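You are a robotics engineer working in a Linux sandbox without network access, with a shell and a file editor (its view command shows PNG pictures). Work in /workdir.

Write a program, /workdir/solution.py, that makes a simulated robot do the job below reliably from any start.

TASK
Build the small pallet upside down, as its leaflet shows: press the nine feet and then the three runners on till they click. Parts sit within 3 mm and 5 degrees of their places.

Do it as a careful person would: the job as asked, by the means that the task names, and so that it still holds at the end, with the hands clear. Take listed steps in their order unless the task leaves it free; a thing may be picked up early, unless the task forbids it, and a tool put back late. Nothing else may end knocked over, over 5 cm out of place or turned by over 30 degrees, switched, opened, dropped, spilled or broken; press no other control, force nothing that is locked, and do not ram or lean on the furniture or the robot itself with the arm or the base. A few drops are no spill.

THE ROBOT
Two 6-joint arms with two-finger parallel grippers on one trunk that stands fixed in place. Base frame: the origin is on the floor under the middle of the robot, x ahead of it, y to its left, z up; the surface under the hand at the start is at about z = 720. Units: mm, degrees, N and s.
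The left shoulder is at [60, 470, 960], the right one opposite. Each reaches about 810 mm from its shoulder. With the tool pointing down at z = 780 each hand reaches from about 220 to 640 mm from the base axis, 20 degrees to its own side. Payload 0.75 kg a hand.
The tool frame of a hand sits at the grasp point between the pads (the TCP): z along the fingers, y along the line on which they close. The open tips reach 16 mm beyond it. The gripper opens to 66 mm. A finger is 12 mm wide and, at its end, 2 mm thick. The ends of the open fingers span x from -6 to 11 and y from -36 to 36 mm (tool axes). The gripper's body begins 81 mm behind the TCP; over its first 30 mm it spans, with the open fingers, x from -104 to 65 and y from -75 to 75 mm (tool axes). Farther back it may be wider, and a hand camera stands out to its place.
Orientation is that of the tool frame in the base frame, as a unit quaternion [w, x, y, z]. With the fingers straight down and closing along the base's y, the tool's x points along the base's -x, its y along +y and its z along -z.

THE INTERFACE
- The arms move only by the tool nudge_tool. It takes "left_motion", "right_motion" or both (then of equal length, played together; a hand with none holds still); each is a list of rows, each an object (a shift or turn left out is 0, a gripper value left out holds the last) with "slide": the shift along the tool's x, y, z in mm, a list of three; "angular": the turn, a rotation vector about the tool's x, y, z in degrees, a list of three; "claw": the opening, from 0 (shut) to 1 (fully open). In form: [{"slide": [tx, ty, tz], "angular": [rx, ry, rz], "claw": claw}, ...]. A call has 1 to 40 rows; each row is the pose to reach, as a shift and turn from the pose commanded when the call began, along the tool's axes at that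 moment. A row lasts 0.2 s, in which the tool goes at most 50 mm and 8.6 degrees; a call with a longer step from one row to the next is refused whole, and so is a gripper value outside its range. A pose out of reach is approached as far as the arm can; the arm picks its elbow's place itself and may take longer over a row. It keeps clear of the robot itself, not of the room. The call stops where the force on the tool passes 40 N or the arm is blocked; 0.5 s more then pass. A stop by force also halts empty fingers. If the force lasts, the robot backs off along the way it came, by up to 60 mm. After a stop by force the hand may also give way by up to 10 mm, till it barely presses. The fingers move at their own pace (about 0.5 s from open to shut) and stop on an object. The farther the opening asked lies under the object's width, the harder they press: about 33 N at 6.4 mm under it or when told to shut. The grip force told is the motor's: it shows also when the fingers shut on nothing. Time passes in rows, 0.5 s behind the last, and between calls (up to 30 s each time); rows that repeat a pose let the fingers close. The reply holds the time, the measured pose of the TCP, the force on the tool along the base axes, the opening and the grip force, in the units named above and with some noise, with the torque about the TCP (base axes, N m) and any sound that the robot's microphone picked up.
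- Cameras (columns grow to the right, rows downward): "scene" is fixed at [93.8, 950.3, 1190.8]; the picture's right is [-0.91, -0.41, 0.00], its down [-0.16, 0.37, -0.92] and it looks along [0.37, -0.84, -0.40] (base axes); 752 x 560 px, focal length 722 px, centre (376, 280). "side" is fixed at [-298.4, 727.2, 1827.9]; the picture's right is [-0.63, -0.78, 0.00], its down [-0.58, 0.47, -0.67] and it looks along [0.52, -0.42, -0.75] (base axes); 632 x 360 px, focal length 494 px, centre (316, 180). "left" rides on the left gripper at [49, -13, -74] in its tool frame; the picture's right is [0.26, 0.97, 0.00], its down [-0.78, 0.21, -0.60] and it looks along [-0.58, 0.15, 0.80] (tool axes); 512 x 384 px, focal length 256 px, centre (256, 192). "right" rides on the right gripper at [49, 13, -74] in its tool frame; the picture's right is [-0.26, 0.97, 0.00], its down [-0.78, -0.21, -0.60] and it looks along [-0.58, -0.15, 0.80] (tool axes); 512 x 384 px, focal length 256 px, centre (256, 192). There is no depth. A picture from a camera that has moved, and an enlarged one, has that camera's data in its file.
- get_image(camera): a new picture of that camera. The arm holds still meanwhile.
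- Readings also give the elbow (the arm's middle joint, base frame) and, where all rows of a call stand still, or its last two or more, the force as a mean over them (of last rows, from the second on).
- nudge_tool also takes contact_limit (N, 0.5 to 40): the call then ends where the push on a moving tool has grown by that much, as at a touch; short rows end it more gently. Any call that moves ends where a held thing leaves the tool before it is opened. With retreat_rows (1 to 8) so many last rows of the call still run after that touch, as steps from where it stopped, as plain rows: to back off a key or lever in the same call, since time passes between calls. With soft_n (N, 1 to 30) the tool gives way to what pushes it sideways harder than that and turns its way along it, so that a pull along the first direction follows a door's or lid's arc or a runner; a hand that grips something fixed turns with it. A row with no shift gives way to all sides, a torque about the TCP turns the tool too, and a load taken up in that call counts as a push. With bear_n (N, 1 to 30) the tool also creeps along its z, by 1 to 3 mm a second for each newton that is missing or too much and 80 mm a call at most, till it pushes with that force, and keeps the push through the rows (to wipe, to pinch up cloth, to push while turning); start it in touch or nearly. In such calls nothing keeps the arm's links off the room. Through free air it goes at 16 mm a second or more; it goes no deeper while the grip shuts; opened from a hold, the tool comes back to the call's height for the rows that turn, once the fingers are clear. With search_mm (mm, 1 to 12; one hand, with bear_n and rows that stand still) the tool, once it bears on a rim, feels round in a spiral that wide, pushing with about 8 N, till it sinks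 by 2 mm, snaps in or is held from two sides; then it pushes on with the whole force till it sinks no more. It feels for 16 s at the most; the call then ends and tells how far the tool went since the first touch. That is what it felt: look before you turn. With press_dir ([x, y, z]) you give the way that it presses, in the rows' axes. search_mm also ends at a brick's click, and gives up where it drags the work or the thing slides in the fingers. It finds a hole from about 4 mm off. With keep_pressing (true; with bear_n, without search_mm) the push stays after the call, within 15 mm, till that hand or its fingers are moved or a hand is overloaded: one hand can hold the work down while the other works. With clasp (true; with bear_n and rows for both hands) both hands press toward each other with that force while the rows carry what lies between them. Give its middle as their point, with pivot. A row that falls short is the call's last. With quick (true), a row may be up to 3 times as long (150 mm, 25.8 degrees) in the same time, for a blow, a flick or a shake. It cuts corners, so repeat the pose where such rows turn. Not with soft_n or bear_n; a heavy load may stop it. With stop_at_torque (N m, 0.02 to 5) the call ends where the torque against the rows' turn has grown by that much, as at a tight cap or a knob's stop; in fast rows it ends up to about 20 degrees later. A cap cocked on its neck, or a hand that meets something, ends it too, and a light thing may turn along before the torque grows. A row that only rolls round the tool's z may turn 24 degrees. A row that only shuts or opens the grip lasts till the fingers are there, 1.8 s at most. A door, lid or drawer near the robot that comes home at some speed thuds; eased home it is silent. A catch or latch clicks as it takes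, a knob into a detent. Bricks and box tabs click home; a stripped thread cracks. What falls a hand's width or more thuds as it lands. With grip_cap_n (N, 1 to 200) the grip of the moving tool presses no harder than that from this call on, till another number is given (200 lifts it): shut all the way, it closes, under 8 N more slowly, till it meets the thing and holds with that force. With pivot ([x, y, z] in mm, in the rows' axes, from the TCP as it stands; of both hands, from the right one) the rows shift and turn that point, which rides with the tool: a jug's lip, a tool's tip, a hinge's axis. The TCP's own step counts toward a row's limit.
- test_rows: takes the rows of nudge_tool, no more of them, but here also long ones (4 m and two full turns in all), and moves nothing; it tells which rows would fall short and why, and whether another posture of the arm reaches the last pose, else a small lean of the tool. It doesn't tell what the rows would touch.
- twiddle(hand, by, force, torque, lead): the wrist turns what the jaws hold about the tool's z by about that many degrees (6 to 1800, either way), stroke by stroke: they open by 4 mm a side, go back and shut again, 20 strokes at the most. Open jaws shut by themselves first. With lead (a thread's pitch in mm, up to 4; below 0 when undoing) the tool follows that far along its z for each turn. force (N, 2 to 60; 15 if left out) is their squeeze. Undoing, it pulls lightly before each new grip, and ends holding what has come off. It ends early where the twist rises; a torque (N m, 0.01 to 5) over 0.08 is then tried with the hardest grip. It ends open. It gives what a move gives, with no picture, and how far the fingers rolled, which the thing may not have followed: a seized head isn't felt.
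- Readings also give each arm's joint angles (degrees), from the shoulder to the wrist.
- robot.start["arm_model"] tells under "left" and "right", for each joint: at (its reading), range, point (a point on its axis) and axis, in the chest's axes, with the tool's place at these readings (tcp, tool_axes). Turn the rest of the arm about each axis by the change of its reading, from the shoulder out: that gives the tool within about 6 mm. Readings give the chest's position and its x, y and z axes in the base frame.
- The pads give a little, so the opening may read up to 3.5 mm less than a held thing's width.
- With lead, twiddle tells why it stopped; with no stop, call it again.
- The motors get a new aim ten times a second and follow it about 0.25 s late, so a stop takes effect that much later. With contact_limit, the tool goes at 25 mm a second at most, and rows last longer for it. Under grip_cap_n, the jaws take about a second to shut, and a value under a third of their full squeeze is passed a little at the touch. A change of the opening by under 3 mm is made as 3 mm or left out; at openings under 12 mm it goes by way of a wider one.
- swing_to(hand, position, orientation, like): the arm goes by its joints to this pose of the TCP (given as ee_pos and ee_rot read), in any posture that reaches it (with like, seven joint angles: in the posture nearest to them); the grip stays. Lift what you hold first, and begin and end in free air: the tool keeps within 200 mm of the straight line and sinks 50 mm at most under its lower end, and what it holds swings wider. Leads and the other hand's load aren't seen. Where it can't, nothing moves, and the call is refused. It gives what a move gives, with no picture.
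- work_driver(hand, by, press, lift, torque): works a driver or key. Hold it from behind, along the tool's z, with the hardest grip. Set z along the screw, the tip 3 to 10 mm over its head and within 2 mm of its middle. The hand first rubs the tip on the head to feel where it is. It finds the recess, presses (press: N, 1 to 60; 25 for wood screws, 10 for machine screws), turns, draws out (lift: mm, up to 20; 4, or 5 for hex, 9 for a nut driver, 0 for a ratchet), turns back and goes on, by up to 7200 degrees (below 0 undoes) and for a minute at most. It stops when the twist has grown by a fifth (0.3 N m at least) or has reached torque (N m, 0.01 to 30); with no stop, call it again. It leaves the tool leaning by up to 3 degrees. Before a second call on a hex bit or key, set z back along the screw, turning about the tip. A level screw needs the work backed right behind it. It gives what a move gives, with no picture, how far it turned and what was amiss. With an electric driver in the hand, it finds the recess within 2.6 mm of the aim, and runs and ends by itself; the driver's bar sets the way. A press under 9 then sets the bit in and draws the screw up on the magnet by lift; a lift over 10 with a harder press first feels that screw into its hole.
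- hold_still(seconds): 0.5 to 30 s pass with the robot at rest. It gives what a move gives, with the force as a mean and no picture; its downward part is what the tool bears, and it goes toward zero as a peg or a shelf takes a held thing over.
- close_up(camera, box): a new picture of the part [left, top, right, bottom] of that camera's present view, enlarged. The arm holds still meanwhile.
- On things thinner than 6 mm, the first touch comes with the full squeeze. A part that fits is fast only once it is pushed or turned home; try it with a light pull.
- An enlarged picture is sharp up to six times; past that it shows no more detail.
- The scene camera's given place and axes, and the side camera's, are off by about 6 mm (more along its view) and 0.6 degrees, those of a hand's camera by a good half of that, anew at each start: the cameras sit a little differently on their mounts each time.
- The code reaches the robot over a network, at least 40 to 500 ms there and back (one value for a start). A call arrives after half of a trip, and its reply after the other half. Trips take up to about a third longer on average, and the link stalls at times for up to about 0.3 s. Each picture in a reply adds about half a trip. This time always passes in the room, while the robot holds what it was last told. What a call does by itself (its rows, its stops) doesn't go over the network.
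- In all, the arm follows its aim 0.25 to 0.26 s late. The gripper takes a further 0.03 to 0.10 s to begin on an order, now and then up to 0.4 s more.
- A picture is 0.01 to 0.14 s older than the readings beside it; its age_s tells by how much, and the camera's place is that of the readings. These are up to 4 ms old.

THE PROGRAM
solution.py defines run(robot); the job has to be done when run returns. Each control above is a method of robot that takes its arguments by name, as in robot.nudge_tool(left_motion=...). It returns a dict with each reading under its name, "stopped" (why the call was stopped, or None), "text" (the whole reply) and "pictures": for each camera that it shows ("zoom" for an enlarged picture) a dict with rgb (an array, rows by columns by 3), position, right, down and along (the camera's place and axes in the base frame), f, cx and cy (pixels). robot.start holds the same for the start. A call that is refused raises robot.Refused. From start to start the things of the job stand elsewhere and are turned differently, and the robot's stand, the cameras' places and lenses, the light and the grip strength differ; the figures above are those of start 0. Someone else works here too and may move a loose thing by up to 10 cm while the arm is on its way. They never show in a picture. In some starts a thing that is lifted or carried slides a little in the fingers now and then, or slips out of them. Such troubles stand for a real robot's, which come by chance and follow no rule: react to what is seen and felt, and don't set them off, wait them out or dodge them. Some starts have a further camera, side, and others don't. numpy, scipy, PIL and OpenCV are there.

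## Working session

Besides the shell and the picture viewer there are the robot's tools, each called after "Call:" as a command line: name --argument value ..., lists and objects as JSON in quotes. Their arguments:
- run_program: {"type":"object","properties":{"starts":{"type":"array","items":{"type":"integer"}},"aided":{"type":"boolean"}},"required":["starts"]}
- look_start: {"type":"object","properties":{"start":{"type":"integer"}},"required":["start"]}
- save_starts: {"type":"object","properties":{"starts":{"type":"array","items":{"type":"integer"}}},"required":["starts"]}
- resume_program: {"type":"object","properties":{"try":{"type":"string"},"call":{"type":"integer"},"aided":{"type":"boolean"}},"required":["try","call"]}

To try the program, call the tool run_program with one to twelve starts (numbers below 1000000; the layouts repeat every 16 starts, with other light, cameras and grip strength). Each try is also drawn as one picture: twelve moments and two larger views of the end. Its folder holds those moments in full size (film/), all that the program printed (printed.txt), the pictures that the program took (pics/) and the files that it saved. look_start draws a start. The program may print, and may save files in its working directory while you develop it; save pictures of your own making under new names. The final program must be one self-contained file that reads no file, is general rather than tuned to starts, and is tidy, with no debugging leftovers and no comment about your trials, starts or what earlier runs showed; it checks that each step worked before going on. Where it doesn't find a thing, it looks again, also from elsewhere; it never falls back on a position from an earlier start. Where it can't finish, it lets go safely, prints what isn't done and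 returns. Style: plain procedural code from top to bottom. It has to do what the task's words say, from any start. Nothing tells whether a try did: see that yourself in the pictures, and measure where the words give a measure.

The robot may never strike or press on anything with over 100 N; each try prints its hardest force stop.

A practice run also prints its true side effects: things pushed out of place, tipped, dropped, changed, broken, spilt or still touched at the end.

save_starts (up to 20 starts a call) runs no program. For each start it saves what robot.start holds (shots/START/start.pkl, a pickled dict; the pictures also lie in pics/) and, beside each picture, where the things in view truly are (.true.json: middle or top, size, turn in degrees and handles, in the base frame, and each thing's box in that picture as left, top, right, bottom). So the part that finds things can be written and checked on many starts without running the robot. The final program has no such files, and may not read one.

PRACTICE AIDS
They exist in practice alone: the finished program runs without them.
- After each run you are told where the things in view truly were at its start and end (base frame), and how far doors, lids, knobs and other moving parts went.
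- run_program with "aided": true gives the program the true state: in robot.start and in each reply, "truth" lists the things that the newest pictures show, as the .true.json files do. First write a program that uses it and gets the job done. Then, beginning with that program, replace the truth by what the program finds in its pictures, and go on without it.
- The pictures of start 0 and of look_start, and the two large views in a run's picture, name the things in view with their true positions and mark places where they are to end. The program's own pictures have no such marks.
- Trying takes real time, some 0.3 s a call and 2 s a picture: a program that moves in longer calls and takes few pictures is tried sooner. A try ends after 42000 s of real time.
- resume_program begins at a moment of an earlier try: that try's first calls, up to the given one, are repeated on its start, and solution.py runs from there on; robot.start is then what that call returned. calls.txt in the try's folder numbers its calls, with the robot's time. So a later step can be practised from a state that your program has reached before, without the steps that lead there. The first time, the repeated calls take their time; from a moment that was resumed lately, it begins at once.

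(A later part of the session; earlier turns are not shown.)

```bash
cd /workdir; cat /tmp/s_a.txt /tmp/s_b.txt | cut -c1-230
```

```text
031_start201 18 24 exp 9 got 9 20s ['[659. 457. 743.] t95 0.92']
031_start201 26 32 exp 9 got 9 29s ['[432. 403. 756.] t0 0.68', '[480. 396. 757.] t0 0.64', '[660. 457. 742.] t90 0.92']
031_start201 34 40 exp 9 got 10 17s ['[658. 457. 744.] t92 0.92', '[387. 758. 746.] t92 0.55']
031_start201 44 50 exp 9 got 9 31s ['[658. 458. 743.] t95 0.92']
031_start201 56 66 exp 9 got 10 59s ['[658. 457. 744.] t93 0.94', '[205. 144. 747.] t94 0.56']
031_start201 70 80 exp 9 got 9 40s ['[660. 457. 742.] t90 0.90']
031_start201 122 128 exp 1 got 1 21s ['[660. 457. 743.] t92 0.92']
031_start201 132 138 exp 1 got 2 22s ['[660. 455. 744.] t93 0.93', '[404. 770. 743.] t95 0.57']
031_start204 18 24 exp 9 got 9 26s ['[701. 198. 743.] t94 0.92', '[565. 340. 748.] t94 0.72']
031_start204 26 32 exp 9 got 9 30s ['[701. 197. 743.] t94 0.91', '[566. 340. 747.] t92 0.74']
031_start204 34 48 exp 9 got 9 55s ['[700. 197. 744.] t92 0.94', '[432. 356. 748.] t93 0.78', '[565. 340. 748.] t95 0.77']
031_start204 52 66 exp 9 got 9 55s ['[700. 198. 744.] t93 0.94', '[565. 340. 748.] t94 0.78', '[432. 356. 749.] t93 0.71']
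031_start204 72 86 exp 9 got 9 59s ['[700. 198. 744.] t93 0.94', '[565. 340. 748.] t94 0.78', '[432. 356. 749.] t93 0.64']
031_start204 90 104 exp 9 got 9 62s ['[568. 402. 757.] t0 0.67', '[480. 325. 756.] t0 0.67', '[700. 198. 744.] t93 0.94', '[433. 355. 749.] t94 0.80', '[564. 340. 748.] t94 0.77']
031_start204 120 134 exp 7 got 7 136s ['[700. 198. 744.] t94 0.94', '[432. 356. 749.] t93 0.72', '[500. 289. 745.] t96 0.64', '[565. 340. 748.] t94 0.61']
031_start204 145 155 exp 6 got 6 35s ['[422. 368. 749.] t92 0.92', '[701. 197. 743.] t94 0.92', '[513. 290. 748.] t92 0.68', '[565. 340. 747.] t92 0.64']
031_start204 167 173 exp 4 got 4 23s ['[702. 197. 743.] t95 0.91', '[423. 369. 748.] t93 0.89', '[565. 340. 749.] t93 0.80', '[513. 289. 748.] t92 0.69']
031_start204 177 183 exp 4 got 4 30s ['[701. 197. 743.] t96 0.92', '[422. 367. 748.] t93 0.89', '[564. 340. 749.] t93 0.81', '[513. 290. 749.] t93 0.74']
031_start204 215 221 exp 2 got 3 26s ['[702. 197. 743.] t95 0.91', '[428. 283. 749.] t90 0.91', '[234. 144. 760.] t138 0.55']
030_start200 18 24 exp 9 got 9 33s []
030_start201 18 24 exp 9 got 9 19s ['[659. 457. 743.] t92 0.93']
030_start201 45 51 exp 6 got 6 17s ['[660. 457. 743.] t90 0.93', '[389. 398. 760.] t21 0.74']
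030_start201 76 82 exp 2 got 2 15s ['[496. 483. 748.] t94 0.93', '[658. 457. 743.] t93 0.90']
030_start201 84 90 exp 2 got 2 14s ['[659. 457. 743.] t93 0.93', '[496. 483. 749.] t94 0.91']
030_start202 18 24 exp 9 got 10 26s ['[721. 363. 744.] t93 0.87', '[827. 105. 746.] t93 0.58']
030_start202 26 32 exp 9 got 9 33s ['[721. 363. 744.] t93 0.85']
030_start203 18 24 exp 9 got 9 28s ['[646. 293. 744.] t93 0.92', '[582. 397. 750.] t87 0.80']
030_start204 18 24 exp 9 got 9 21s ['[701. 198. 743.] t95 0.92', '[565. 340. 748.] t94 0.78']
030_start205 18 24 exp 9 got 9 20s []
030_start206 18 24 exp 9 got 10 21s ['[596. 361. 743.] t94 0.91', '[192. 461. 747.] t95 0.55']
030_start206 40 46 exp 7 got 7 18s ['[596. 361. 742.] t95 0.91', '[323. 390. 747.] t92 0.64']
030_start207 18 24 exp 9 got 10 17s ['[652. 366. 744.] t93 0.94', '[586. 498. 751.] t85 0.68', '[247. 411. 747.] t95 0.56']
030_start207 82 88 exp 1 got 1 17s ['[694. 441. 745.] t94 0.93']
021_start122 18 24 exp 9 got 10 27s ['[721. 364. 743.] t92 0.95', '[228. 162. 760.] t138 0.55']
021_start122 30 40 exp 9 got 9 39s ['[721. 364. 744.] t93 0.92', '[527.  39. 761.] t83 0.90']
021_start122 42 48 exp 9 got 9 31s ['[722. 365. 743.] t91 0.95', '[521.  77. 761.] t129 0.88']
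021_start122 50 56 exp 9 got 9 33s ['[720. 364. 744.] t92 0.95', '[522.  77. 762.] t128 0.84', '[418. 230. 750.] t86 0.73']
021_start122 58 64 exp 9 got 9 46s ['[722. 364. 743.] t92 0.95', '[505.  77. 764.] t128 0.79', '[420. 231. 746.] t91 0.71']
021_start123 18 24 exp 9 got 10 24s ['[646. 293. 744.] t90 0.93', '[583. 398. 748.] t93 0.78', '[198. 158. 760.] t131 0.55']
021_start123 30 40 exp 9 got 9 41s ['[647. 293. 744.] t94 0.94', '[412.  36. 762.] t73 0.93', '[583. 402. 747.] t93 0.82']
021_start123 42 52 exp 9 got 9 44s ['[647. 293. 744.] t93 0.95', '[583. 402. 747.] t94 0.93', '[458.  29. 754.] t99 0.87']
021_start123 54 64 exp 9 got 9 43s ['[646. 293. 744.] t91 0.94', '[452.  30. 755.] t102 0.92', '[583. 402. 747.] t93 0.85']
021_start124 18 24 exp 9 got 9 25s ['[701. 198. 744.] t95 0.90', '[565. 340. 748.] t94 0.69']
021_start124 30 40 exp 9 got 9 35s ['[702. 198. 743.] t94 0.89', '[565. 341. 748.] t92 0.65']
021_start124 42 52 exp 9 got 9 43s ['[702. 198. 743.] t94 0.90', '[565. 341. 748.] t93 0.70']
021_start124 54 64 exp 9 got 9 50s ['[702. 198. 743.] t94 0.82', '[565. 341. 748.] t93 0.66']
020_start103 18 24 exp 9 got 9 24s ['[310. 528. 745.] t93 0.90', '[650. 368. 744.] t94 0.86']
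020_start104 18 24 exp 9 got 9 18s []
020_start104 34 40 exp 8 got 8 27s []
020_start104 57 63 exp 5 got 5 24s ['[476. 379. 749.] t94 0.87']
020_start105 18 24 exp 9 got 9 24s ['[657. 457. 743.] t93 0.84']
020_start106 18 24 exp 9 got 9 37s ['[721. 363. 743.] t93 0.95']
020_start107 18 24 exp 9 got 9 21s ['[647. 294. 743.] t94 0.92', '[583. 399. 748.] t93 0.79']
020_start108 18 24 exp 9 got 9 22s ['[701. 198. 744.] t94 0.93', '[566. 340. 747.] t94 0.79']
020_start108 44 58 exp 7 got 7 63s ['[568. 402. 757.] t0 0.67', '[701. 198. 744.] t93 0.95', '[395. 344. 759.] t22 0.88', '[565. 340. 748.] t96 0.77']
020_start108 89 95 exp 3 got 3 29s ['[702. 198. 743.] t95 0.93', '[563. 341. 747.] t93 0.90', '[397. 302. 748.] t94 0.88']
020_start109 18 24 exp 9 got 10 29s ['[199. 466. 747.] t95 0.56']
020_start110 18 24 exp 9 got 9 20s ['[597. 361. 743.] t93 0.91']
020_start110 60 66 exp 3 got 3 15s ['[597. 360. 744.] t95 0.92', '[390. 404. 747.] t93 0.85']
019_start22 18 24 exp 9 got 11 16s ['[654. 337. 744.] t94 0.90', '[361. 211. 765.] t17 0.61', '[216. 202. 760.] t131 0.59']
019_start22 69 75 exp 2 got 3 16s ['[654. 337. 743.] t93 0.90', '[430. 450. 748.] t94 0.88', '[204. 278. 747.] t94 0.55']
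019_start24 18 24 exp 9 got 9 19s []
019_start25 18 24 exp 9 got 9 17s ['[658. 457. 744.] t92 0.92']
019_start30 18 24 exp 9 got 9 17s ['[596. 361. 743.] t94 0.91']
019_start30 55 61 exp 4 got 4 14s ['[597. 361. 743.] t94 0.93']
018_start0 18 24 exp 9 got 9 22s ['[617. 449. 744.] t92 0.92']
018_start0 50 56 exp 5 got 5 23s ['[616. 450. 745.] t93 0.91', '[337. 425. 752.] t56 0.77']
018_start0 76 82 exp 2 got 2 17s ['[617. 450. 744.] t95 0.92', '[416. 461. 748.] t92 0.87']
018_start13 18 24 exp 9 got 10 21s ['[195. 465. 746.] t95 0.59']
018_start3 18 24 exp 9 got 9 17s []
018_start4 18 24 exp 9 got 9 23s ['[630. 344. 744.] t92 0.94']
018_start4 40 46 exp 7 got 7 19s ['[630. 344. 744.] t93 0.94', '[372. 409. 749.] t94 0.78']
018_start7 18 24 exp 9 got 10 21s ['[311. 529. 744.] t93 0.90', '[650. 369. 744.] t95 0.86', '[209. 216. 747.] t94 0.57']
018_start7 68 74 exp 2 got 2 16s ['[311. 529. 744.] t93 0.90', '[649. 369. 745.] t92 0.83']
```

```bash
cd /workdir && ls && cat mk.sh && wc -l src/*.py && cat src/core.py
```

```text
cal1.py
cal2.py
dv.py
ed.py
fit1.py
fit2.py
fit3.py
found.pkl
fr1.py
fr2.py
gp.py
kin.py
lay.py
mk.sh
mkcal.py
mont.py
off.py
pics
refit.py
runs
shots
solution.py
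src
src_v20
src_v21
start0
stiff.py
sv.py
t1.py
t10.py
t11.py
t12.py
t13.py
t14.py
t15.py
t16.py
t17.py
t18.py
t19.py
t2.py
t20.py
t21.py
t22.py
t23.py
t24.py
t25.py
t3.py
t4.py
t5.py
t6.py
t7.py
t8.py
t9.py
t9b.py
v
vis.py
#!/bin/bash
cd /workdir; if [ "$1" = final ]; then cat src/core.py src/see.py src/job.py > solution.py; else cat src/core.py src/see.py src/job.py src/dbg.py > solution.py; fi; python -c "import ast;ast.parse(open('solution.py').read())"
     6 src/cal107.py
     6 src/cal108.py
   649 src/core.py
    91 src/dbg.py
    23 src/exp1.py
    45 src/exp2.py
   105 src/exp3.py
    78 src/exp4.py
    24 src/exp5.py
    15 src/exp6.py
   505 src/job.py
    14 src/scen.py
    27 src/scen2.py
    11 src/scen3.py
   383 src/see.py
  1982 total
"""Builds the small pallet upside down: nine feet into the deck, then three runners onto the feet.

The arms are calibrated on the deck's ribs and rings. Each part is found in the hand cameras' pictures, gripped,
lined up over its seat and pressed till it clicks. Lengths are in mm and angles in degrees.
"""
import cv2
import numpy as np
from scipy.optimize import least_squares
from scipy.spatial.transform import Rotation

SIDE = {"left": 1, "right": -1}
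UP = np.array([0.0, 0.0, 1.0])
TABLE_Z = 720.0
TRAY_Z = 724.0
CARRY_Z = 885.0
CLEAR_Z = 838.0
WORK_AREA_MIDDLE = (450.0, 50.0)

UPPER_ARM = np.array([59.55, 0.0, 300.0])
FOREARM = 300.0
HAND_LENGTH = 199.7
JOINT_LOW = np.array([-175.0, -104.0, 2.0, -175.0, -105.0, -175.0])
JOINT_HIGH = np.array([175.0, 70.0, 178.0, 175.0, 126.0, 175.0])
JOINT_STIFFNESS = np.array([100.0, 265.0, 260.0, 100.0, 300.0, 100.0])
JOINT_SAG = np.array([0.0, -0.6, 0.1, 0.0, -0.3, 0.0])

DECK_Z = 746.0
RIB_Z = 742.0
ROW_X = 118.4
COLUMN_Y = 168.0
RING_RADIUS = 25.6
RIBS_X = (-79.2, -39.1, 39.1, 79.2)
RIBS_Y = (-126.0, -84.0, -42.0, 42.0, 84.0, 126.0)
FOOT_SEAT_Z = 766.0
RUNNER_SEAT_Z = 812.0
SOCKETS = [(x, y) for x in (ROW_X, 0.0, -ROW_X) for y in (-COLUMN_Y, 0.0, COLUMN_Y)]

# Calibration of an arm: joint offsets (6), camera shift (3) and turn (3), base shift (3) and lean (2), elbow sag.
CALIBRATION_SPREAD = np.array([1.5, 1.0, 1.0, 3, 3, 3, 3, 3, 3, 0.4, 0.4, 0.4, 4, 4, 12, 0.4, 0.4, 0.4])

# Costs of a planned move.
FEASIBLE = 150.0
IMPOSSIBLE = 1e4

world = {}
arms = {}


class Trouble(Exception):
    """The job can't go on."""


class Mishap(Exception):
    """A step went wrong and can be tried again after a new look."""


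# ---------------------------------------------------------------- geometry

def turn(vector):
    """Rotation matrix of a rotation vector in degrees."""
    return cv2.Rodrigues(np.radians(np.asarray(vector, float)))[0]


def turn_of(matrix):
    return np.degrees(Rotation.from_matrix(matrix).as_rotvec())


def about_y(degrees):
    c, s = np.cos(np.radians(degrees)), np.sin(np.radians(degrees))
    return np.array([[c, 0, s], [0, 1, 0], [-s, 0, c]])


def about_z(degrees):
    c, s = np.cos(np.radians(degrees)), np.sin(np.radians(degrees))
    return np.array([[c, -s, 0], [s, c, 0], [0, 0, 1]])


def unit(vector):
    return vector / np.maximum(np.linalg.norm(vector, axis=-1, keepdims=True), 1e-9)


def wrap(degrees, period=360.0):
    return (degrees + period / 2) % period - period / 2


def heading(vector):
    return np.degrees(np.arctan2(vector[1], vector[0]))


def pointing(yaw, tilt):
    """Tool axes with the fingers down, leaning by tilt toward the compass direction yaw."""
    return about_z(yaw) @ about_y(180.0 - tilt)


# ---------------------------------------------------------------- kinematics

def shoulder(hand):
    return np.array([60.0, 470.0 * SIDE[hand], 960.0])


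def chain(hand, q):
    """Nominal tool place, tool axes and Jacobian (mm and degrees per degree) at joint angles q."""
    sign = -SIDE[hand]
    base = shoulder(hand)
    upper = about_z(sign * q[0]) @ about_y(q[1])
    elbow = base + upper @ UPPER_ARM
    fore = upper @ about_y(q[2])
    wrist = elbow + FOREARM * fore[:, 2]
    pitched = fore @ about_z(sign * q[3]) @ about_y(q[4])
    axes = pitched @ about_z(sign * q[5])
    place = wrist + HAND_LENGTH * axes[:, 2]
    spin = np.array([sign * UP, upper[:, 1], upper[:, 1], sign * fore[:, 2], pitched[:, 1], sign * axes[:, 2]])
    lever = place - np.array([base, base, elbow, wrist, wrist, wrist])
    return place, axes, np.vstack([np.radians(np.cross(spin, lever)).T, spin.T])


def true_tool(hand, q, calibration=None):
    """Where the tool truly is when the joints read q."""
    c = arms[hand]["calibration"] if calibration is None else calibration
    angles = q + c[:6]
    angles[2] += c[17] * np.sin(np.radians(q[1] + q[2]))
    place, axes, jacobian = chain(hand, angles)
    lean = turn([c[15], c[16], 0.0])
    return shoulder(hand) + c[12:15] + lean @ (place - shoulder(hand)), lean @ axes, jacobian


def true_camera(hand, q, calibration=None):
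    c = arms[hand]["calibration"] if calibration is None else calibration
    place, axes, _ = true_tool(hand, q, c)
    return place + axes @ (arms[hand]["camera_place"] + c[6:9]), axes @ turn(c[9:12]) @ arms[hand]["camera_axes"]


def solve_joints(hand, q, place, axes):
    """Joint readings near q at which the tool truly has a pose."""
    weight = np.array([1, 1, 1, 3.0, 3.0, 3.0])
    q = np.array(q, float)
    for _ in range(40):
        p, a, jacobian = true_tool(hand, q)
        miss = np.r_[place - p, turn_of(axes @ a.T)] * weight
        jacobian = jacobian * weight[:, None]
        step = np.linalg.solve(jacobian.T @ jacobian + 0.02 * np.eye(6), jacobian.T @ miss)
        q += step * min(1.0, 15.0 / max(np.abs(step).max(), 1e-9))
        q[2] = max(q[2], 14.0)
        if np.abs(miss).max() < 0.03 or np.abs(step).max() < 0.003:
            break
    return q


def joints_for(hand, place, axes):
    """Joint readings, with the wrist bent downward, that put the tool close to a pose."""
    c, sign = arms[hand]["calibration"], -SIDE[hand]
    lean = turn([c[15], c[16], 0.0])
    axes = lean.T @ axes
    wrist = lean.T @ (place - true_shoulder(hand)) - HAND_LENGTH * axes[:, 2]
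    upper, crook = np.linalg.norm(UPPER_ARM), np.arctan2(UPPER_ARM[0], UPPER_ARM[2])
    bend = np.arccos(np.clip((wrist @ wrist - upper ** 2 - FOREARM ** 2) / (2 * upper * FOREARM), -1, 0.99))
    rise = np.arctan2(np.hypot(*wrist[:2]), wrist[2])
    rise -= np.arctan2(FOREARM * np.sin(bend), upper + FOREARM * np.cos(bend))
    local = (about_z(heading(wrist)) @ about_y(np.degrees(rise + bend))).T @ axes
    return np.array([sign * heading(wrist), np.degrees(rise - crook), np.degrees(bend + crook),
                     sign * heading(local[:, 2]), np.degrees(np.arccos(np.clip(local[2, 2], -1, 1))),
                     sign * heading(local[2] * [-1, 1, 1])]) - c[:6]


def true_shoulder(hand):
    return shoulder(hand) + arms[hand]["calibration"][12:15]


def bearing(hand, place):
    """The compass direction in which a place lies from a hand's shoulder."""
    return heading(place - true_shoulder(hand))


def reach_of(hand, place, axes):
    return np.linalg.norm(place - HAND_LENGTH * axes[:, 2] - true_shoulder(hand))


def within_reach(hand, place, axes, limit=580.0):
    """The place, drawn toward the shoulder if the wrist could not get there."""
    toward = unit((true_shoulder(hand) - place + HAND_LENGTH * axes[:, 2]) * [1, 1, 0])
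    return place + toward * max(0.0, reach_of(hand, place, axes) - limit)


def joints_of(hand, reply):
    """Joint readings, refined by the finer reading of the tool's pose."""
    q = np.delete(np.array(reply[hand + "_joint angles"], float), 2)
    w, x, y, z = reply[hand + "_ee_rot"]
    place, axes, jacobian = chain(hand, q)
    miss = np.r_[reply[hand + "_ee_pos"] - place, turn_of(Rotation.from_quat([x, y, z, w]).as_matrix() @ axes.T)]
    weight = np.array([1 / 0.1] * 3 + [1 / 0.06] * 3)
    jacobian = jacobian * weight[:, None]
    return q + np.linalg.solve(jacobian.T @ jacobian + np.eye(6) / 0.04 ** 2, jacobian.T @ (miss * weight))


def note(reply):
    for hand, arm in arms.items():
        if hand + "_joint angles" in reply:
            arm["q"] = joints_of(hand, reply)
            arm["width"] = reply[hand + "_grip_width"]
    world["snaps"] += sum("snap" in line or "click" in line for line in reply["text"].splitlines() if "heard" in line)
    return reply


def tool(hand):
    return true_tool(hand, arms[hand]["q"])[:2]


def camera_axes_of(picture):
    u, _, vt = np.linalg.svd(np.array([picture["right"], picture["down"], picture["along"]], float).T)
    return u @ vt


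def set_up(robot):
    world.clear()
    arms.clear()
    world.update(deck=np.r_[WORK_AREA_MIDDLE, 0.0], loose=[], fitted=[], bench=[], failed=[], snaps=0, surveys=0)
    for hand in SIDE:
        q = joints_of(hand, robot.start)
        place, axes, _ = chain(hand, q)
        picture = robot.start["pictures"][hand]
        arms[hand] = {"q": q, "aim": (place, axes), "width": robot.start[hand + "_grip_width"], "load": None,
                      "calibration": np.zeros(len(CALIBRATION_SPREAD)),
                      "lead": np.zeros(6), "bias": JOINT_SAG,
                      "camera_place": axes.T @ (np.array(picture["position"]) - place),
                      "camera_axes": axes.T @ camera_axes_of(picture)}


# ---------------------------------------------------------------- pictures

def view_of(picture, place, axes):
    rgb = picture["rgb"].astype(np.float32)
    return {"rgb": rgb, "place": place, "axes": axes, "f": picture["f"],
            "centre": np.array([picture["cx"] - 0.5, picture["cy"] - 0.5])}


def project(view, points):
    """Pixels and depths of points."""
    local = (np.asarray(points, float) - view["place"]) @ view["axes"]
    depth = local[..., 2]
    pixels = view["f"] * local[..., :2] / np.maximum(depth, 1.0)[..., None] + view["centre"]
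    return np.where(depth[..., None] > 1.0, pixels, -1e4), depth


def sample(image, pixels):
    pixels = np.clip(pixels, -1e4, 1e4).astype(np.float32)
    return cv2.remap(image, pixels[..., 0], pixels[..., 1], cv2.INTER_LINEAR)


def plane_grid(centre, half_x, half_y, z, step):
    x, y = np.meshgrid(np.arange(-half_x, half_x + step / 2, step), np.arange(-half_y, half_y + step / 2, step),
                       indexing="ij")
    return np.stack([x + centre[0], y + centre[1], np.full_like(x, z)], -1)


def blue_layers(view):
    """Brightness of a view and its mask of deck-blue pixels."""
    if "blue" not in view:
        rgb = cv2.GaussianBlur(view["rgb"], (0, 0), 0.6)
        view["blue"] = view["free"] * (rgb[..., 2] - 1.15 * np.maximum(rgb[..., 0], rgb[..., 1]) > 6)
        view["deck_light"] = 0.5 * (rgb[..., 1] + rgb[..., 2])
    return view["deck_light"], view["blue"]


# ---------------------------------------------------------------- the deck

def on_deck(deck, x, y, z):
    """World place of a point given in the deck's axes; deck is (x, y, yaw)."""
    return about_z(deck[2]) @ np.array([x, y, z], float) + [deck[0], deck[1], 0.0]


def in_deck(points):
    return (points - np.r_[world["deck"][:2], 0.0]) @ about_z(world["deck"][2])


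def floor_under(points):
    """The height of what a loose part rests on there."""
    local = np.abs(in_deck(points))
    return np.where((local[..., 0] < 152) & (local[..., 1] < 202), RIB_Z, TABLE_Z + 2)


def deck_marks():
    """Points and normals on the rings' outer edges and along the ribs' middles, and which of them are ribs."""
    rows = []
    for x, y in SOCKETS:
        for a in np.radians(np.arange(0, 360, 10)):
            rows.append([x + RING_RADIUS * np.cos(a), y + RING_RADIUS * np.sin(a), DECK_Z, np.cos(a), np.sin(a), 0, 0])
    for x in RIBS_X:
        rows += [[x, y, RIB_Z, 1, 0, 0, 1] for y in np.arange(-189, 190, 6.0) if np.abs(y - np.array(RIBS_Y)).min() > 5]
    for y in RIBS_Y:
        rows += [[x, y, RIB_Z, 0, 1, 0, 1] for x in np.arange(-138, 139, 6.0) if np.abs(x - np.array(RIBS_X)).min() > 5]
    rows = np.array(rows, float)
    return rows[:, :3], rows[:, 3:6], rows[:, 6] > 0


DECK_MARKS = deck_marks()


def peaks(response, offsets):
    """Place and height of the highest peak in each row; the height is 0 where a row has none."""
    inner = response[:, 1:-1]
    crest = np.where((inner >= response[:, :-2]) & (inner >= response[:, 2:]), inner, 0.0)
    best = crest.argmax(1) + 1
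    k = np.arange(len(response))
    a, b, c = response[k, best - 1], response[k, best], response[k, best + 1]
    shift = np.clip(0.5 * (a - c) / np.minimum(a - 2 * b + c, -1e-6), -1, 1)
    return offsets[best] + shift * (offsets[1] - offsets[0]), crest.max(1)


def hidden_by(feet, eye, points):
    """Which of the points lie behind one of these feet as seen from eye."""
    hidden = np.zeros(len(points), bool)
    rays, distances = unit(points - eye), np.linalg.norm(points - eye, axis=1)
    for foot in feet:
        for height in (0, 10, 20, 28):
            toward = foot["place"] + height * foot["axes"][:, 2] - eye
            hidden |= (np.linalg.norm(np.cross(rays, toward), axis=1) < 22) & (rays @ toward < distances)
    return hidden


def fit_camera_to_deck(view, deck, reaches, spread, feet):
    """Moves a view's camera until the deck's ribs and rings match; spread is its doubt in mm and degrees."""
    light, blue = blue_layers(view)
    blue = cv2.erode(blue, np.ones((3, 3), np.uint8))
    points, normals, is_rib = DECK_MARKS
    points = points @ about_z(deck[2]).T + [deck[0], deck[1], 0.0]
    normals = normals @ about_z(deck[2]).T
    moved = dict(view)
    prior = np.diag(np.repeat([spread[0], spread[1]], 3) ** -2.0)
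    for reach in reaches:
        pixels, depth = project(moved, points)
        along = unit(project(moved, points + np.cross(UP, normals))[0] - pixels)
        across = np.stack([along[:, 1], -along[:, 0]], 1)
        scale = (across * (project(moved, points + normals)[0] - pixels)).sum(1)
        across *= np.sign(scale)[:, None]
        scale = np.maximum(np.abs(scale), 1e-3)
        offsets = np.linspace(-reach, reach, 25)
        line = pixels[:, None] + across[:, None] * (offsets * scale[:, None])[..., None]
        gap = np.where(is_rib, np.maximum(2.4 * scale, 1.6), np.maximum(0.5 * scale, 1.0))
        side = (across * gap[:, None])[:, None]
        before, middle, after = sample(light, line - side), sample(light, line), sample(light, line + side)
        offset, height = peaks(np.where(is_rib[:, None], middle - 0.5 * (before + after), before - after), offsets)
        seen = (depth > 20) & (scale > 0.2) & (sample(blue, line).min(1) > 0.5)
        seen &= ~hidden_by(feet, moved["place"], points)
        found = seen & (height > 4)
        target = pixels + across * (offset * scale)[:, None]
        for _ in range(3):
            local = (points - moved["place"]) @ moved["axes"]
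            z = np.maximum(local[:, 2:], 1.0)
            miss = ((target - project(moved, points)[0]) * across).sum(1)
            pull = moved["f"] / z * np.c_[across, -(across * local[:, :2]).sum(1, keepdims=True) / z] @ moved["axes"].T
            jacobian = -np.c_[pull, np.radians(np.cross(points - moved["place"], pull))]
            weight = found / (1 + (miss / (0.2 * reach * scale + 0.1)) ** 2) / (0.6 ** 2 + (0.5 * scale) ** 2)
            weight *= np.where(is_rib, 1.0, 0.5)
            information = jacobian.T @ (jacobian * weight[:, None])
            so_far = np.r_[moved["place"] - view["place"], turn_of(moved["axes"] @ view["axes"].T)]
            step = np.linalg.solve(information + prior, jacobian.T @ (weight * miss) - prior @ so_far)
            moved["place"] = moved["place"] + step[:3]
            moved["axes"] = turn(step[3:]) @ moved["axes"]
    good = found & (np.abs(miss) < 0.5 + 0.6 * scale)
    moved.update(information=information, matches=int(good.sum()), share=good.sum() / max(seen.sum(), 1),
                 ring_matches=int((good & ~is_rib).sum()))
    return moved


def deck_pattern(step):
    grid = plane_grid((0, 0), 165, 215, 0, step / 3)
    x, y = grid[..., 0], grid[..., 1]
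    inside = (np.abs(x) < 150) & (np.abs(y) < 200)
    top = np.zeros_like(inside)
    for sx, sy in SOCKETS:
        top |= np.abs(np.hypot(x - sx, y - sy) - 21) < 4.5
    for rib in RIBS_X:
        top |= inside & (np.abs(x - rib) < 1.5)
    for rib in RIBS_Y:
        top |= inside & (np.abs(y - rib) < 1.5)
    top = cv2.GaussianBlur(top.astype(np.float32), (0, 0), 3.0)[::3, ::3]
    return (top - cv2.GaussianBlur(top, (0, 0), 8 / step)) * inside[::3, ::3], inside[::3, ::3].astype(np.float32)


def search_deck(view, around, span, yaws, scales):
    """Likely poses (x, y, yaw, scale) of the deck in a view, the best first."""
    step = 3.0
    light, blue = blue_layers(view)
    pattern, inside = deck_pattern(step)
    footprint = np.where(inside > 0, 1.0, -3.0).astype(np.float32)
    grid = plane_grid((0, 0), 165 + span, 215 + span, 0, step)
    found = []
    for yaw in yaws:
        for scale in scales:
            pixels = project(view, scale * grid @ about_z(yaw).T + [around[0], around[1], RIB_Z + 1])[0]
            mask, flat = sample(blue, pixels), np.log(sample(light, pixels) + 15)
            mean = cv2.GaussianBlur(flat * mask, (0, 0), 8 / step) / (cv2.GaussianBlur(mask, (0, 0), 8 / step) + 1e-3)
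            score = cv2.matchTemplate((flat - mean) * mask, pattern, cv2.TM_CCORR)
            score += 0.02 * cv2.matchTemplate(mask, footprint, cv2.TM_CCORR)
            _, value, _, (j, i) = cv2.minMaxLoc(score)
            middle = scale * about_z(yaw) @ [i * step - span, j * step - span, 0]
            found.append((value, (around[0] + middle[0], around[1] + middle[1], yaw, scale)))
    return [pose for _, pose in sorted(found, reverse=True)]


def is_good_fit(fit):
    return fit["matches"] >= 120 and fit["share"] > 0.6 and (fit["ring_matches"] >= 20 or len(world["fitted"]) > 2)


def locate_from_deck(view, span, yaw_span):
    """The pose of a poorly known camera in the deck's own frame, or None."""
    fits, deck = [], world["deck"]
    yaws = deck[2] + np.arange(-yaw_span, yaw_span + 1, 2)
    for x, y, yaw, scale in search_deck(view, deck, span, yaws, (0.94, 1.0, 1.06))[:3]:
        back = about_z(-yaw)
        guess = dict(view, axes=back @ view["axes"], place=back @ (view["place"] - [x, y, RIB_Z]) / scale + RIB_Z * UP)
        fit = fit_camera_to_deck(guess, np.zeros(3), (9, 9, 6, 6, 4, 2.5, 2), (30, 8),
                                 [seat for seat in world["fitted"] if seat["shape"] is FOOT])
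        fits.append(fit)
        if is_good_fit(fit) and fit["share"] > 0.75:
            break
    best = max(fits, key=lambda fit: fit["matches"])
    return best if is_good_fit(best) else None


# ---------------------------------------------------------------- motion

def send(robot, hand, poses, claw=None):
    """Plays commanded poses (in the readings' frame) as rows, splitting steps that are too long."""
    arm, path = arms[hand], []
    place, axes = arm["aim"]
    for p, a in poses:
        swing = turn_of(a @ axes.T)
        pieces = int(max(np.linalg.norm(p - place) / 48, np.linalg.norm(swing) / 8.3)) + 1
        path += [(place + (p - place) * i / pieces, turn(swing * i / pieces) @ axes) for i in range(1, pieces + 1)]
        place, axes = p, a
    for first in range(0, len(path), 40):
        place, axes = arm["aim"]
        rows = [{"slide": (axes.T @ (p - place)).tolist(), "angular": turn_of(axes.T @ a).tolist()}
                for p, a in path[first:first + 40]]
        if claw is not None:
            for row in rows:
                row["claw"] = float(claw)
        reply = note(robot.nudge_tool(**{hand + "_motion": rows}))
        arm["aim"] = path[first:first + 40][-1]
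        if reply["stopped"]:
            arm["aim"] = chain(hand, arm["q"])[:2]
            break
        if "out of reach" in reply["text"]:
            renew_aim(hand)
            reply = dict(reply, stopped="out of reach")
            break
    if arm["load"] and (arm["width"] < 20 or "left the tool" in reply["text"]):
        arm["load"] = None
        raise Mishap("a part slipped from the " + hand + " hand")
    return reply


def command_for(hand, q):
    """The joint command that brings the joints to q against their sag and friction."""
    radius = np.linalg.norm((chain(hand, q)[0] - shoulder(hand))[:2])
    return q + arms[hand]["bias"] + arms[hand]["lead"] * [0.18, 0.45 + 0.0012 * radius, 0.35, 0.25, 0.3, 0.25]


def renew_aim(hand):
    """Reckons the commanded pose anew from where the arm rests."""
    arm = arms[hand]
    arm["bias"] = JOINT_SAG
    arm["aim"] = chain(hand, command_for(hand, arm["q"]))[:2]


def follow(robot, hand, waypoints, claw=None, pace=30.0, learn=True):
    """Leads the joints through waypoints, with the commands ahead of them by the joints' friction."""
    arm = arms[hand]
    waypoints = np.array([arm["q"]] + list(waypoints))
    poses = [chain(hand, q)[:2] for q in waypoints]
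    lengths = [max(np.linalg.norm(b[0] - a[0]) / pace, np.linalg.norm(turn_of(b[1] @ a[1].T)) / 5.0, 1e-6)
               for a, b in zip(poses, poses[1:])]
    marks = np.r_[0, np.cumsum(lengths)]
    count = int(np.ceil(marks[-1])) + 1
    stations = marks[-1] * (0.5 - 0.5 * np.cos(np.pi * np.arange(1, count + 1) / count))
    last, aims = waypoints[0], []
    for s in stations:
        q = np.array([np.interp(s, marks, joint) for joint in waypoints.T])
        arm["lead"] = np.clip(arm["lead"] + (q - last) / 0.2, -1, 1)
        aims.append(chain(hand, command_for(hand, q))[:2])
        last = q
    if send(robot, hand, aims, claw)["stopped"]:
        raise Mishap("the " + hand + " arm was stopped on its way")
    if np.linalg.norm(chain(hand, arm["q"])[0] - poses[-1][0]) > 40:
        renew_aim(hand)
        raise Mishap("the " + hand + " arm didn't get to its aim")
    if learn:
        jacobian = chain(hand, last)[2] * np.array([1, 1, 1, 3.0, 3.0, 3.0])[:, None]
        felt = jacobian.T @ jacobian
        miss = np.linalg.solve(felt + 0.3 * np.eye(6), felt @ (last - arm["q"]))
        arm["bias"] = np.clip(arm["bias"] + 0.6 * np.clip(miss, -1.5, 1.5), -4, 4)


def joint_path(hand, q, targets):
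    """Joint waypoints from q on that take the true tool along straight lines through the target poses."""
    place, axes, _ = true_tool(hand, q)
    waypoints = []
    for goal_place, goal_axes in targets:
        swing = turn_of(goal_axes @ axes.T)
        pieces = int(max(np.linalg.norm(goal_place - place) / 25, np.linalg.norm(swing) / 15)) + 1
        for i in range(1, pieces + 1):
            q = solve_joints(hand, q, place + (goal_place - place) * i / pieces, turn(swing * i / pieces) @ axes)
            waypoints.append(q)
        place, axes = goal_place, goal_axes
    return waypoints


def move(robot, hand, place, axes, pace=30.0, learn=True):
    follow(robot, hand, joint_path(hand, arms[hand]["q"], [(place, axes)]), None, pace, learn)


def settle(robot, hand, place, axes, tolerance):
    """Moves slowly to a nearby pose, and once or twice more if the arm comes to rest beside it."""
    bias = arms[hand]["bias"]
    for _ in range(3):
        move(robot, hand, place, axes, 15.0)
        miss = np.linalg.norm((tool(hand)[0] - place) * [1, 1, 0.6])
        if miss < tolerance or miss > 12:
            break
    if miss > tolerance + 3.5:
        arms[hand]["bias"] = bias
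        raise Mishap("something is in the way of the " + hand + " hand")


def overhead(hand, place, axes):
    return within_reach(hand, np.r_[place[:2], max(place[2], CARRY_Z)], axes, 588.0)


def hand_points(width):
    """Points in the tool's axes: on the fingers, on the rail and the cameras behind them, and on their way in."""
    fingers = [[x * (6.5 + 0.29 * back), side * (width / 2 + outer * (3 + 0.42 * back)), 16 - back]
               for back in range(0, 73, 12) for x in (-1, 0, 1) for outer in (0, 1) for side in (-1, 1)]
    rail = [[x, y, -81] for x in (-25, 25) for y in range(-75, 76, 25)]
    cameras = [[x, y, z] for x, z in ((45, -62), (65, -72), (65, -90), (-60, -111), (-104, -111)) for y in (-25, 0, 25)]
    return np.vstack([fingers] + [np.array(rail + cameras) - back * UP for back in (0, 25, 50)])


def travel(robot, hand, place, axes, claw=None):
    """Goes up, across with the wrist's joints turning evenly and all that it carries kept high, and down to a pose."""
    load, carried = arms[hand]["load"], hand_points(66)
    if load:
        carried = np.vstack([carried, np.vstack(load["shape"]) @ load["axes"].T + load["place"]])
    here, attitude = tool(hand)
    here, there = overhead(hand, here, attitude), overhead(hand, place, axes)
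    waypoints = joint_path(hand, arms[hand]["q"], [(here, attitude)])
    first, last = waypoints[-1], solve_joints(hand, joints_for(hand, there, axes), there, axes)
    pieces = int(max(np.linalg.norm(there - here) / 30, np.abs(last - first).max() / 6)) + 1
    for share in np.arange(1, pieces + 1) / pieces:
        q = first + share * (last - first)
        for _ in range(8):
            p, a, jacobian = true_tool(hand, q)
            jacobian, target = jacobian[:3, :3], here + share * (there - here)
            target[2] = max(target[2], CLEAR_Z - (carried @ a[2]).min())
            q[:3] += np.linalg.solve(jacobian.T @ jacobian + 0.5 * np.eye(3), jacobian.T @ (target - p))
            q[2] = max(q[2], 25.0)
        waypoints.append(q)
    follow(robot, hand, waypoints + joint_path(hand, last, [(place, axes)]), claw)
    if np.linalg.norm(tool(hand)[0] - place) > 18 or np.abs(arms[hand]["bias"] - JOINT_SAG).max() > 2.5:
        renew_aim(hand)
        move(robot, hand, place, axes)


def set_claw(robot, hand, claw):
    send(robot, hand, [arms[hand]["aim"]] * 3, claw)


def look(robot, hand):
    """A view from a hand's camera at rest, with its calibrated pose."""
    arm = arms[hand]
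    weight = np.array([1 / 0.1] * 3 + [1 / 0.02] * 3)
    for _ in range(3):
        picture = robot.get_image(camera=hand)["pictures"][hand]
        axes = camera_axes_of(picture) @ arm["camera_axes"].T
        place = np.array(picture["position"]) - axes @ arm["camera_place"]
        p, a, jacobian = chain(hand, arm["q"])
        jacobian = jacobian * weight[:, None]
        miss = np.r_[place - p, turn_of(axes @ a.T)] * weight
        arm["q"] = arm["q"] + np.linalg.solve(jacobian.T @ jacobian + np.eye(6) / 0.5 ** 2, jacobian.T @ miss)
        if np.abs(miss).max() < 15:
            break
    view = view_of(picture, *true_camera(hand, arm["q"]))
    view.update(q=arm["q"].copy(), tool=tool(hand), width=arm["width"])
    return layers(view)


def park(robot, hand):
    rest = np.array([300.0, 400.0 * SIDE[hand], 990.0])
    if np.linalg.norm(tool(hand)[0] - rest) > 50:
        travel(robot, hand, rest, pointing(-15.0 * SIDE[hand], 0))


# ---------------------------------------------------------------- calibration

def fit_calibration(hand, fits, deck_is_known):
    """Fits an arm's calibration, and the deck's pose if unknown, to camera poses; gives each pose's miss in mm."""
    roots = [np.linalg.cholesky(np.linalg.inv(np.linalg.inv(fit["information"] + 1e-4 * np.eye(6))
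                                              + np.diag([0.25] * 3 + [0.05] * 3) ** 2)).T for fit in fits]
    spread = np.r_[CALIBRATION_SPREAD, 200.0, 200.0, 20.0]
    if deck_is_known:
        spread[[0, 12, 13, 18, 19, 20]] = 3.0, 30.0, 30.0, 0.01, 0.01, 0.001

    def misses(c):
        deck = world["deck"] + c[18:]
        back = about_z(-deck[2])
        poses = [true_camera(hand, fit["q"], c) for fit in fits]
        return np.array([np.r_[fit["place"] - back @ (p - [deck[0], deck[1], 0.0]), turn_of(fit["axes"] @ a.T @ back.T)]
                         for fit, (p, a) in zip(fits, poses)])

    def residuals(c):
        return np.r_[np.concatenate([root @ miss for root, miss in zip(roots, misses(c))]), c / spread]

    c = least_squares(residuals, np.r_[arms[hand]["calibration"], 0.0, 0.0, 0.0], x_scale=spread).x
    lengths = np.linalg.norm(misses(c) * [1, 1, 1, 4, 4, 4], axis=1)
    arms[hand]["calibration"] = c[:18]
    world["deck"] = world["deck"] + c[18:]
    return lengths


# Per pose: place from the deck's middle (y toward the hand's side), height, yaw off the arm's line, tilt, roll.
CALIBRATION_POSES = [(-150, 130, 940, 0, -12, 0), (-60, 230, 860, -20, 5, -45), (-40, 90, 840, 15, 25, 0),
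                     (-170, 30, 850, 25, 10, 55), (-130, 60, 900, -30, 20, 15), (-40, 20, 900, 0, 15, -75),
                     (-190, 230, 850, -10, 0, 0), (30, 200, 880, -10, 15, -70), (-110, 110, 830, 10, -10, 20)]


def calibrate(robot, hand, deck_is_known):
    """Finds an arm's reading errors, and the deck, from several views of the deck."""
    side = SIDE[hand]
    for _ in range(3):
        fits = []
        arms[hand]["calibration"] = np.zeros(len(CALIBRATION_SPREAD))
        for dx, dy, z, yaw, tilt, roll in CALIBRATION_POSES:
            place = np.array([world["deck"][0] + dx, world["deck"][1] + side * dy, z if fits else 950.0])
            axes = pointing(bearing(hand, place) + side * yaw, tilt) @ about_z(-side * roll)
            try:
                move(robot, hand, within_reach(hand, place, axes), axes)
            except Mishap as mishap:
                print("looking from where the hand is:", mishap)
            view = look(robot, hand)
            fit = locate_from_deck(view, 50, 6) if fits else locate_from_deck(view, 170, 16)
            if fit is None:
                continue
            fits.append(fit)
            misses = fit_calibration(hand, fits, deck_is_known)
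            if misses.max() > 6:
                break
        if len(fits) >= 7 and misses.max() < 3:
            return
    raise Trouble("the " + hand + " hand's camera doesn't find the deck")
```

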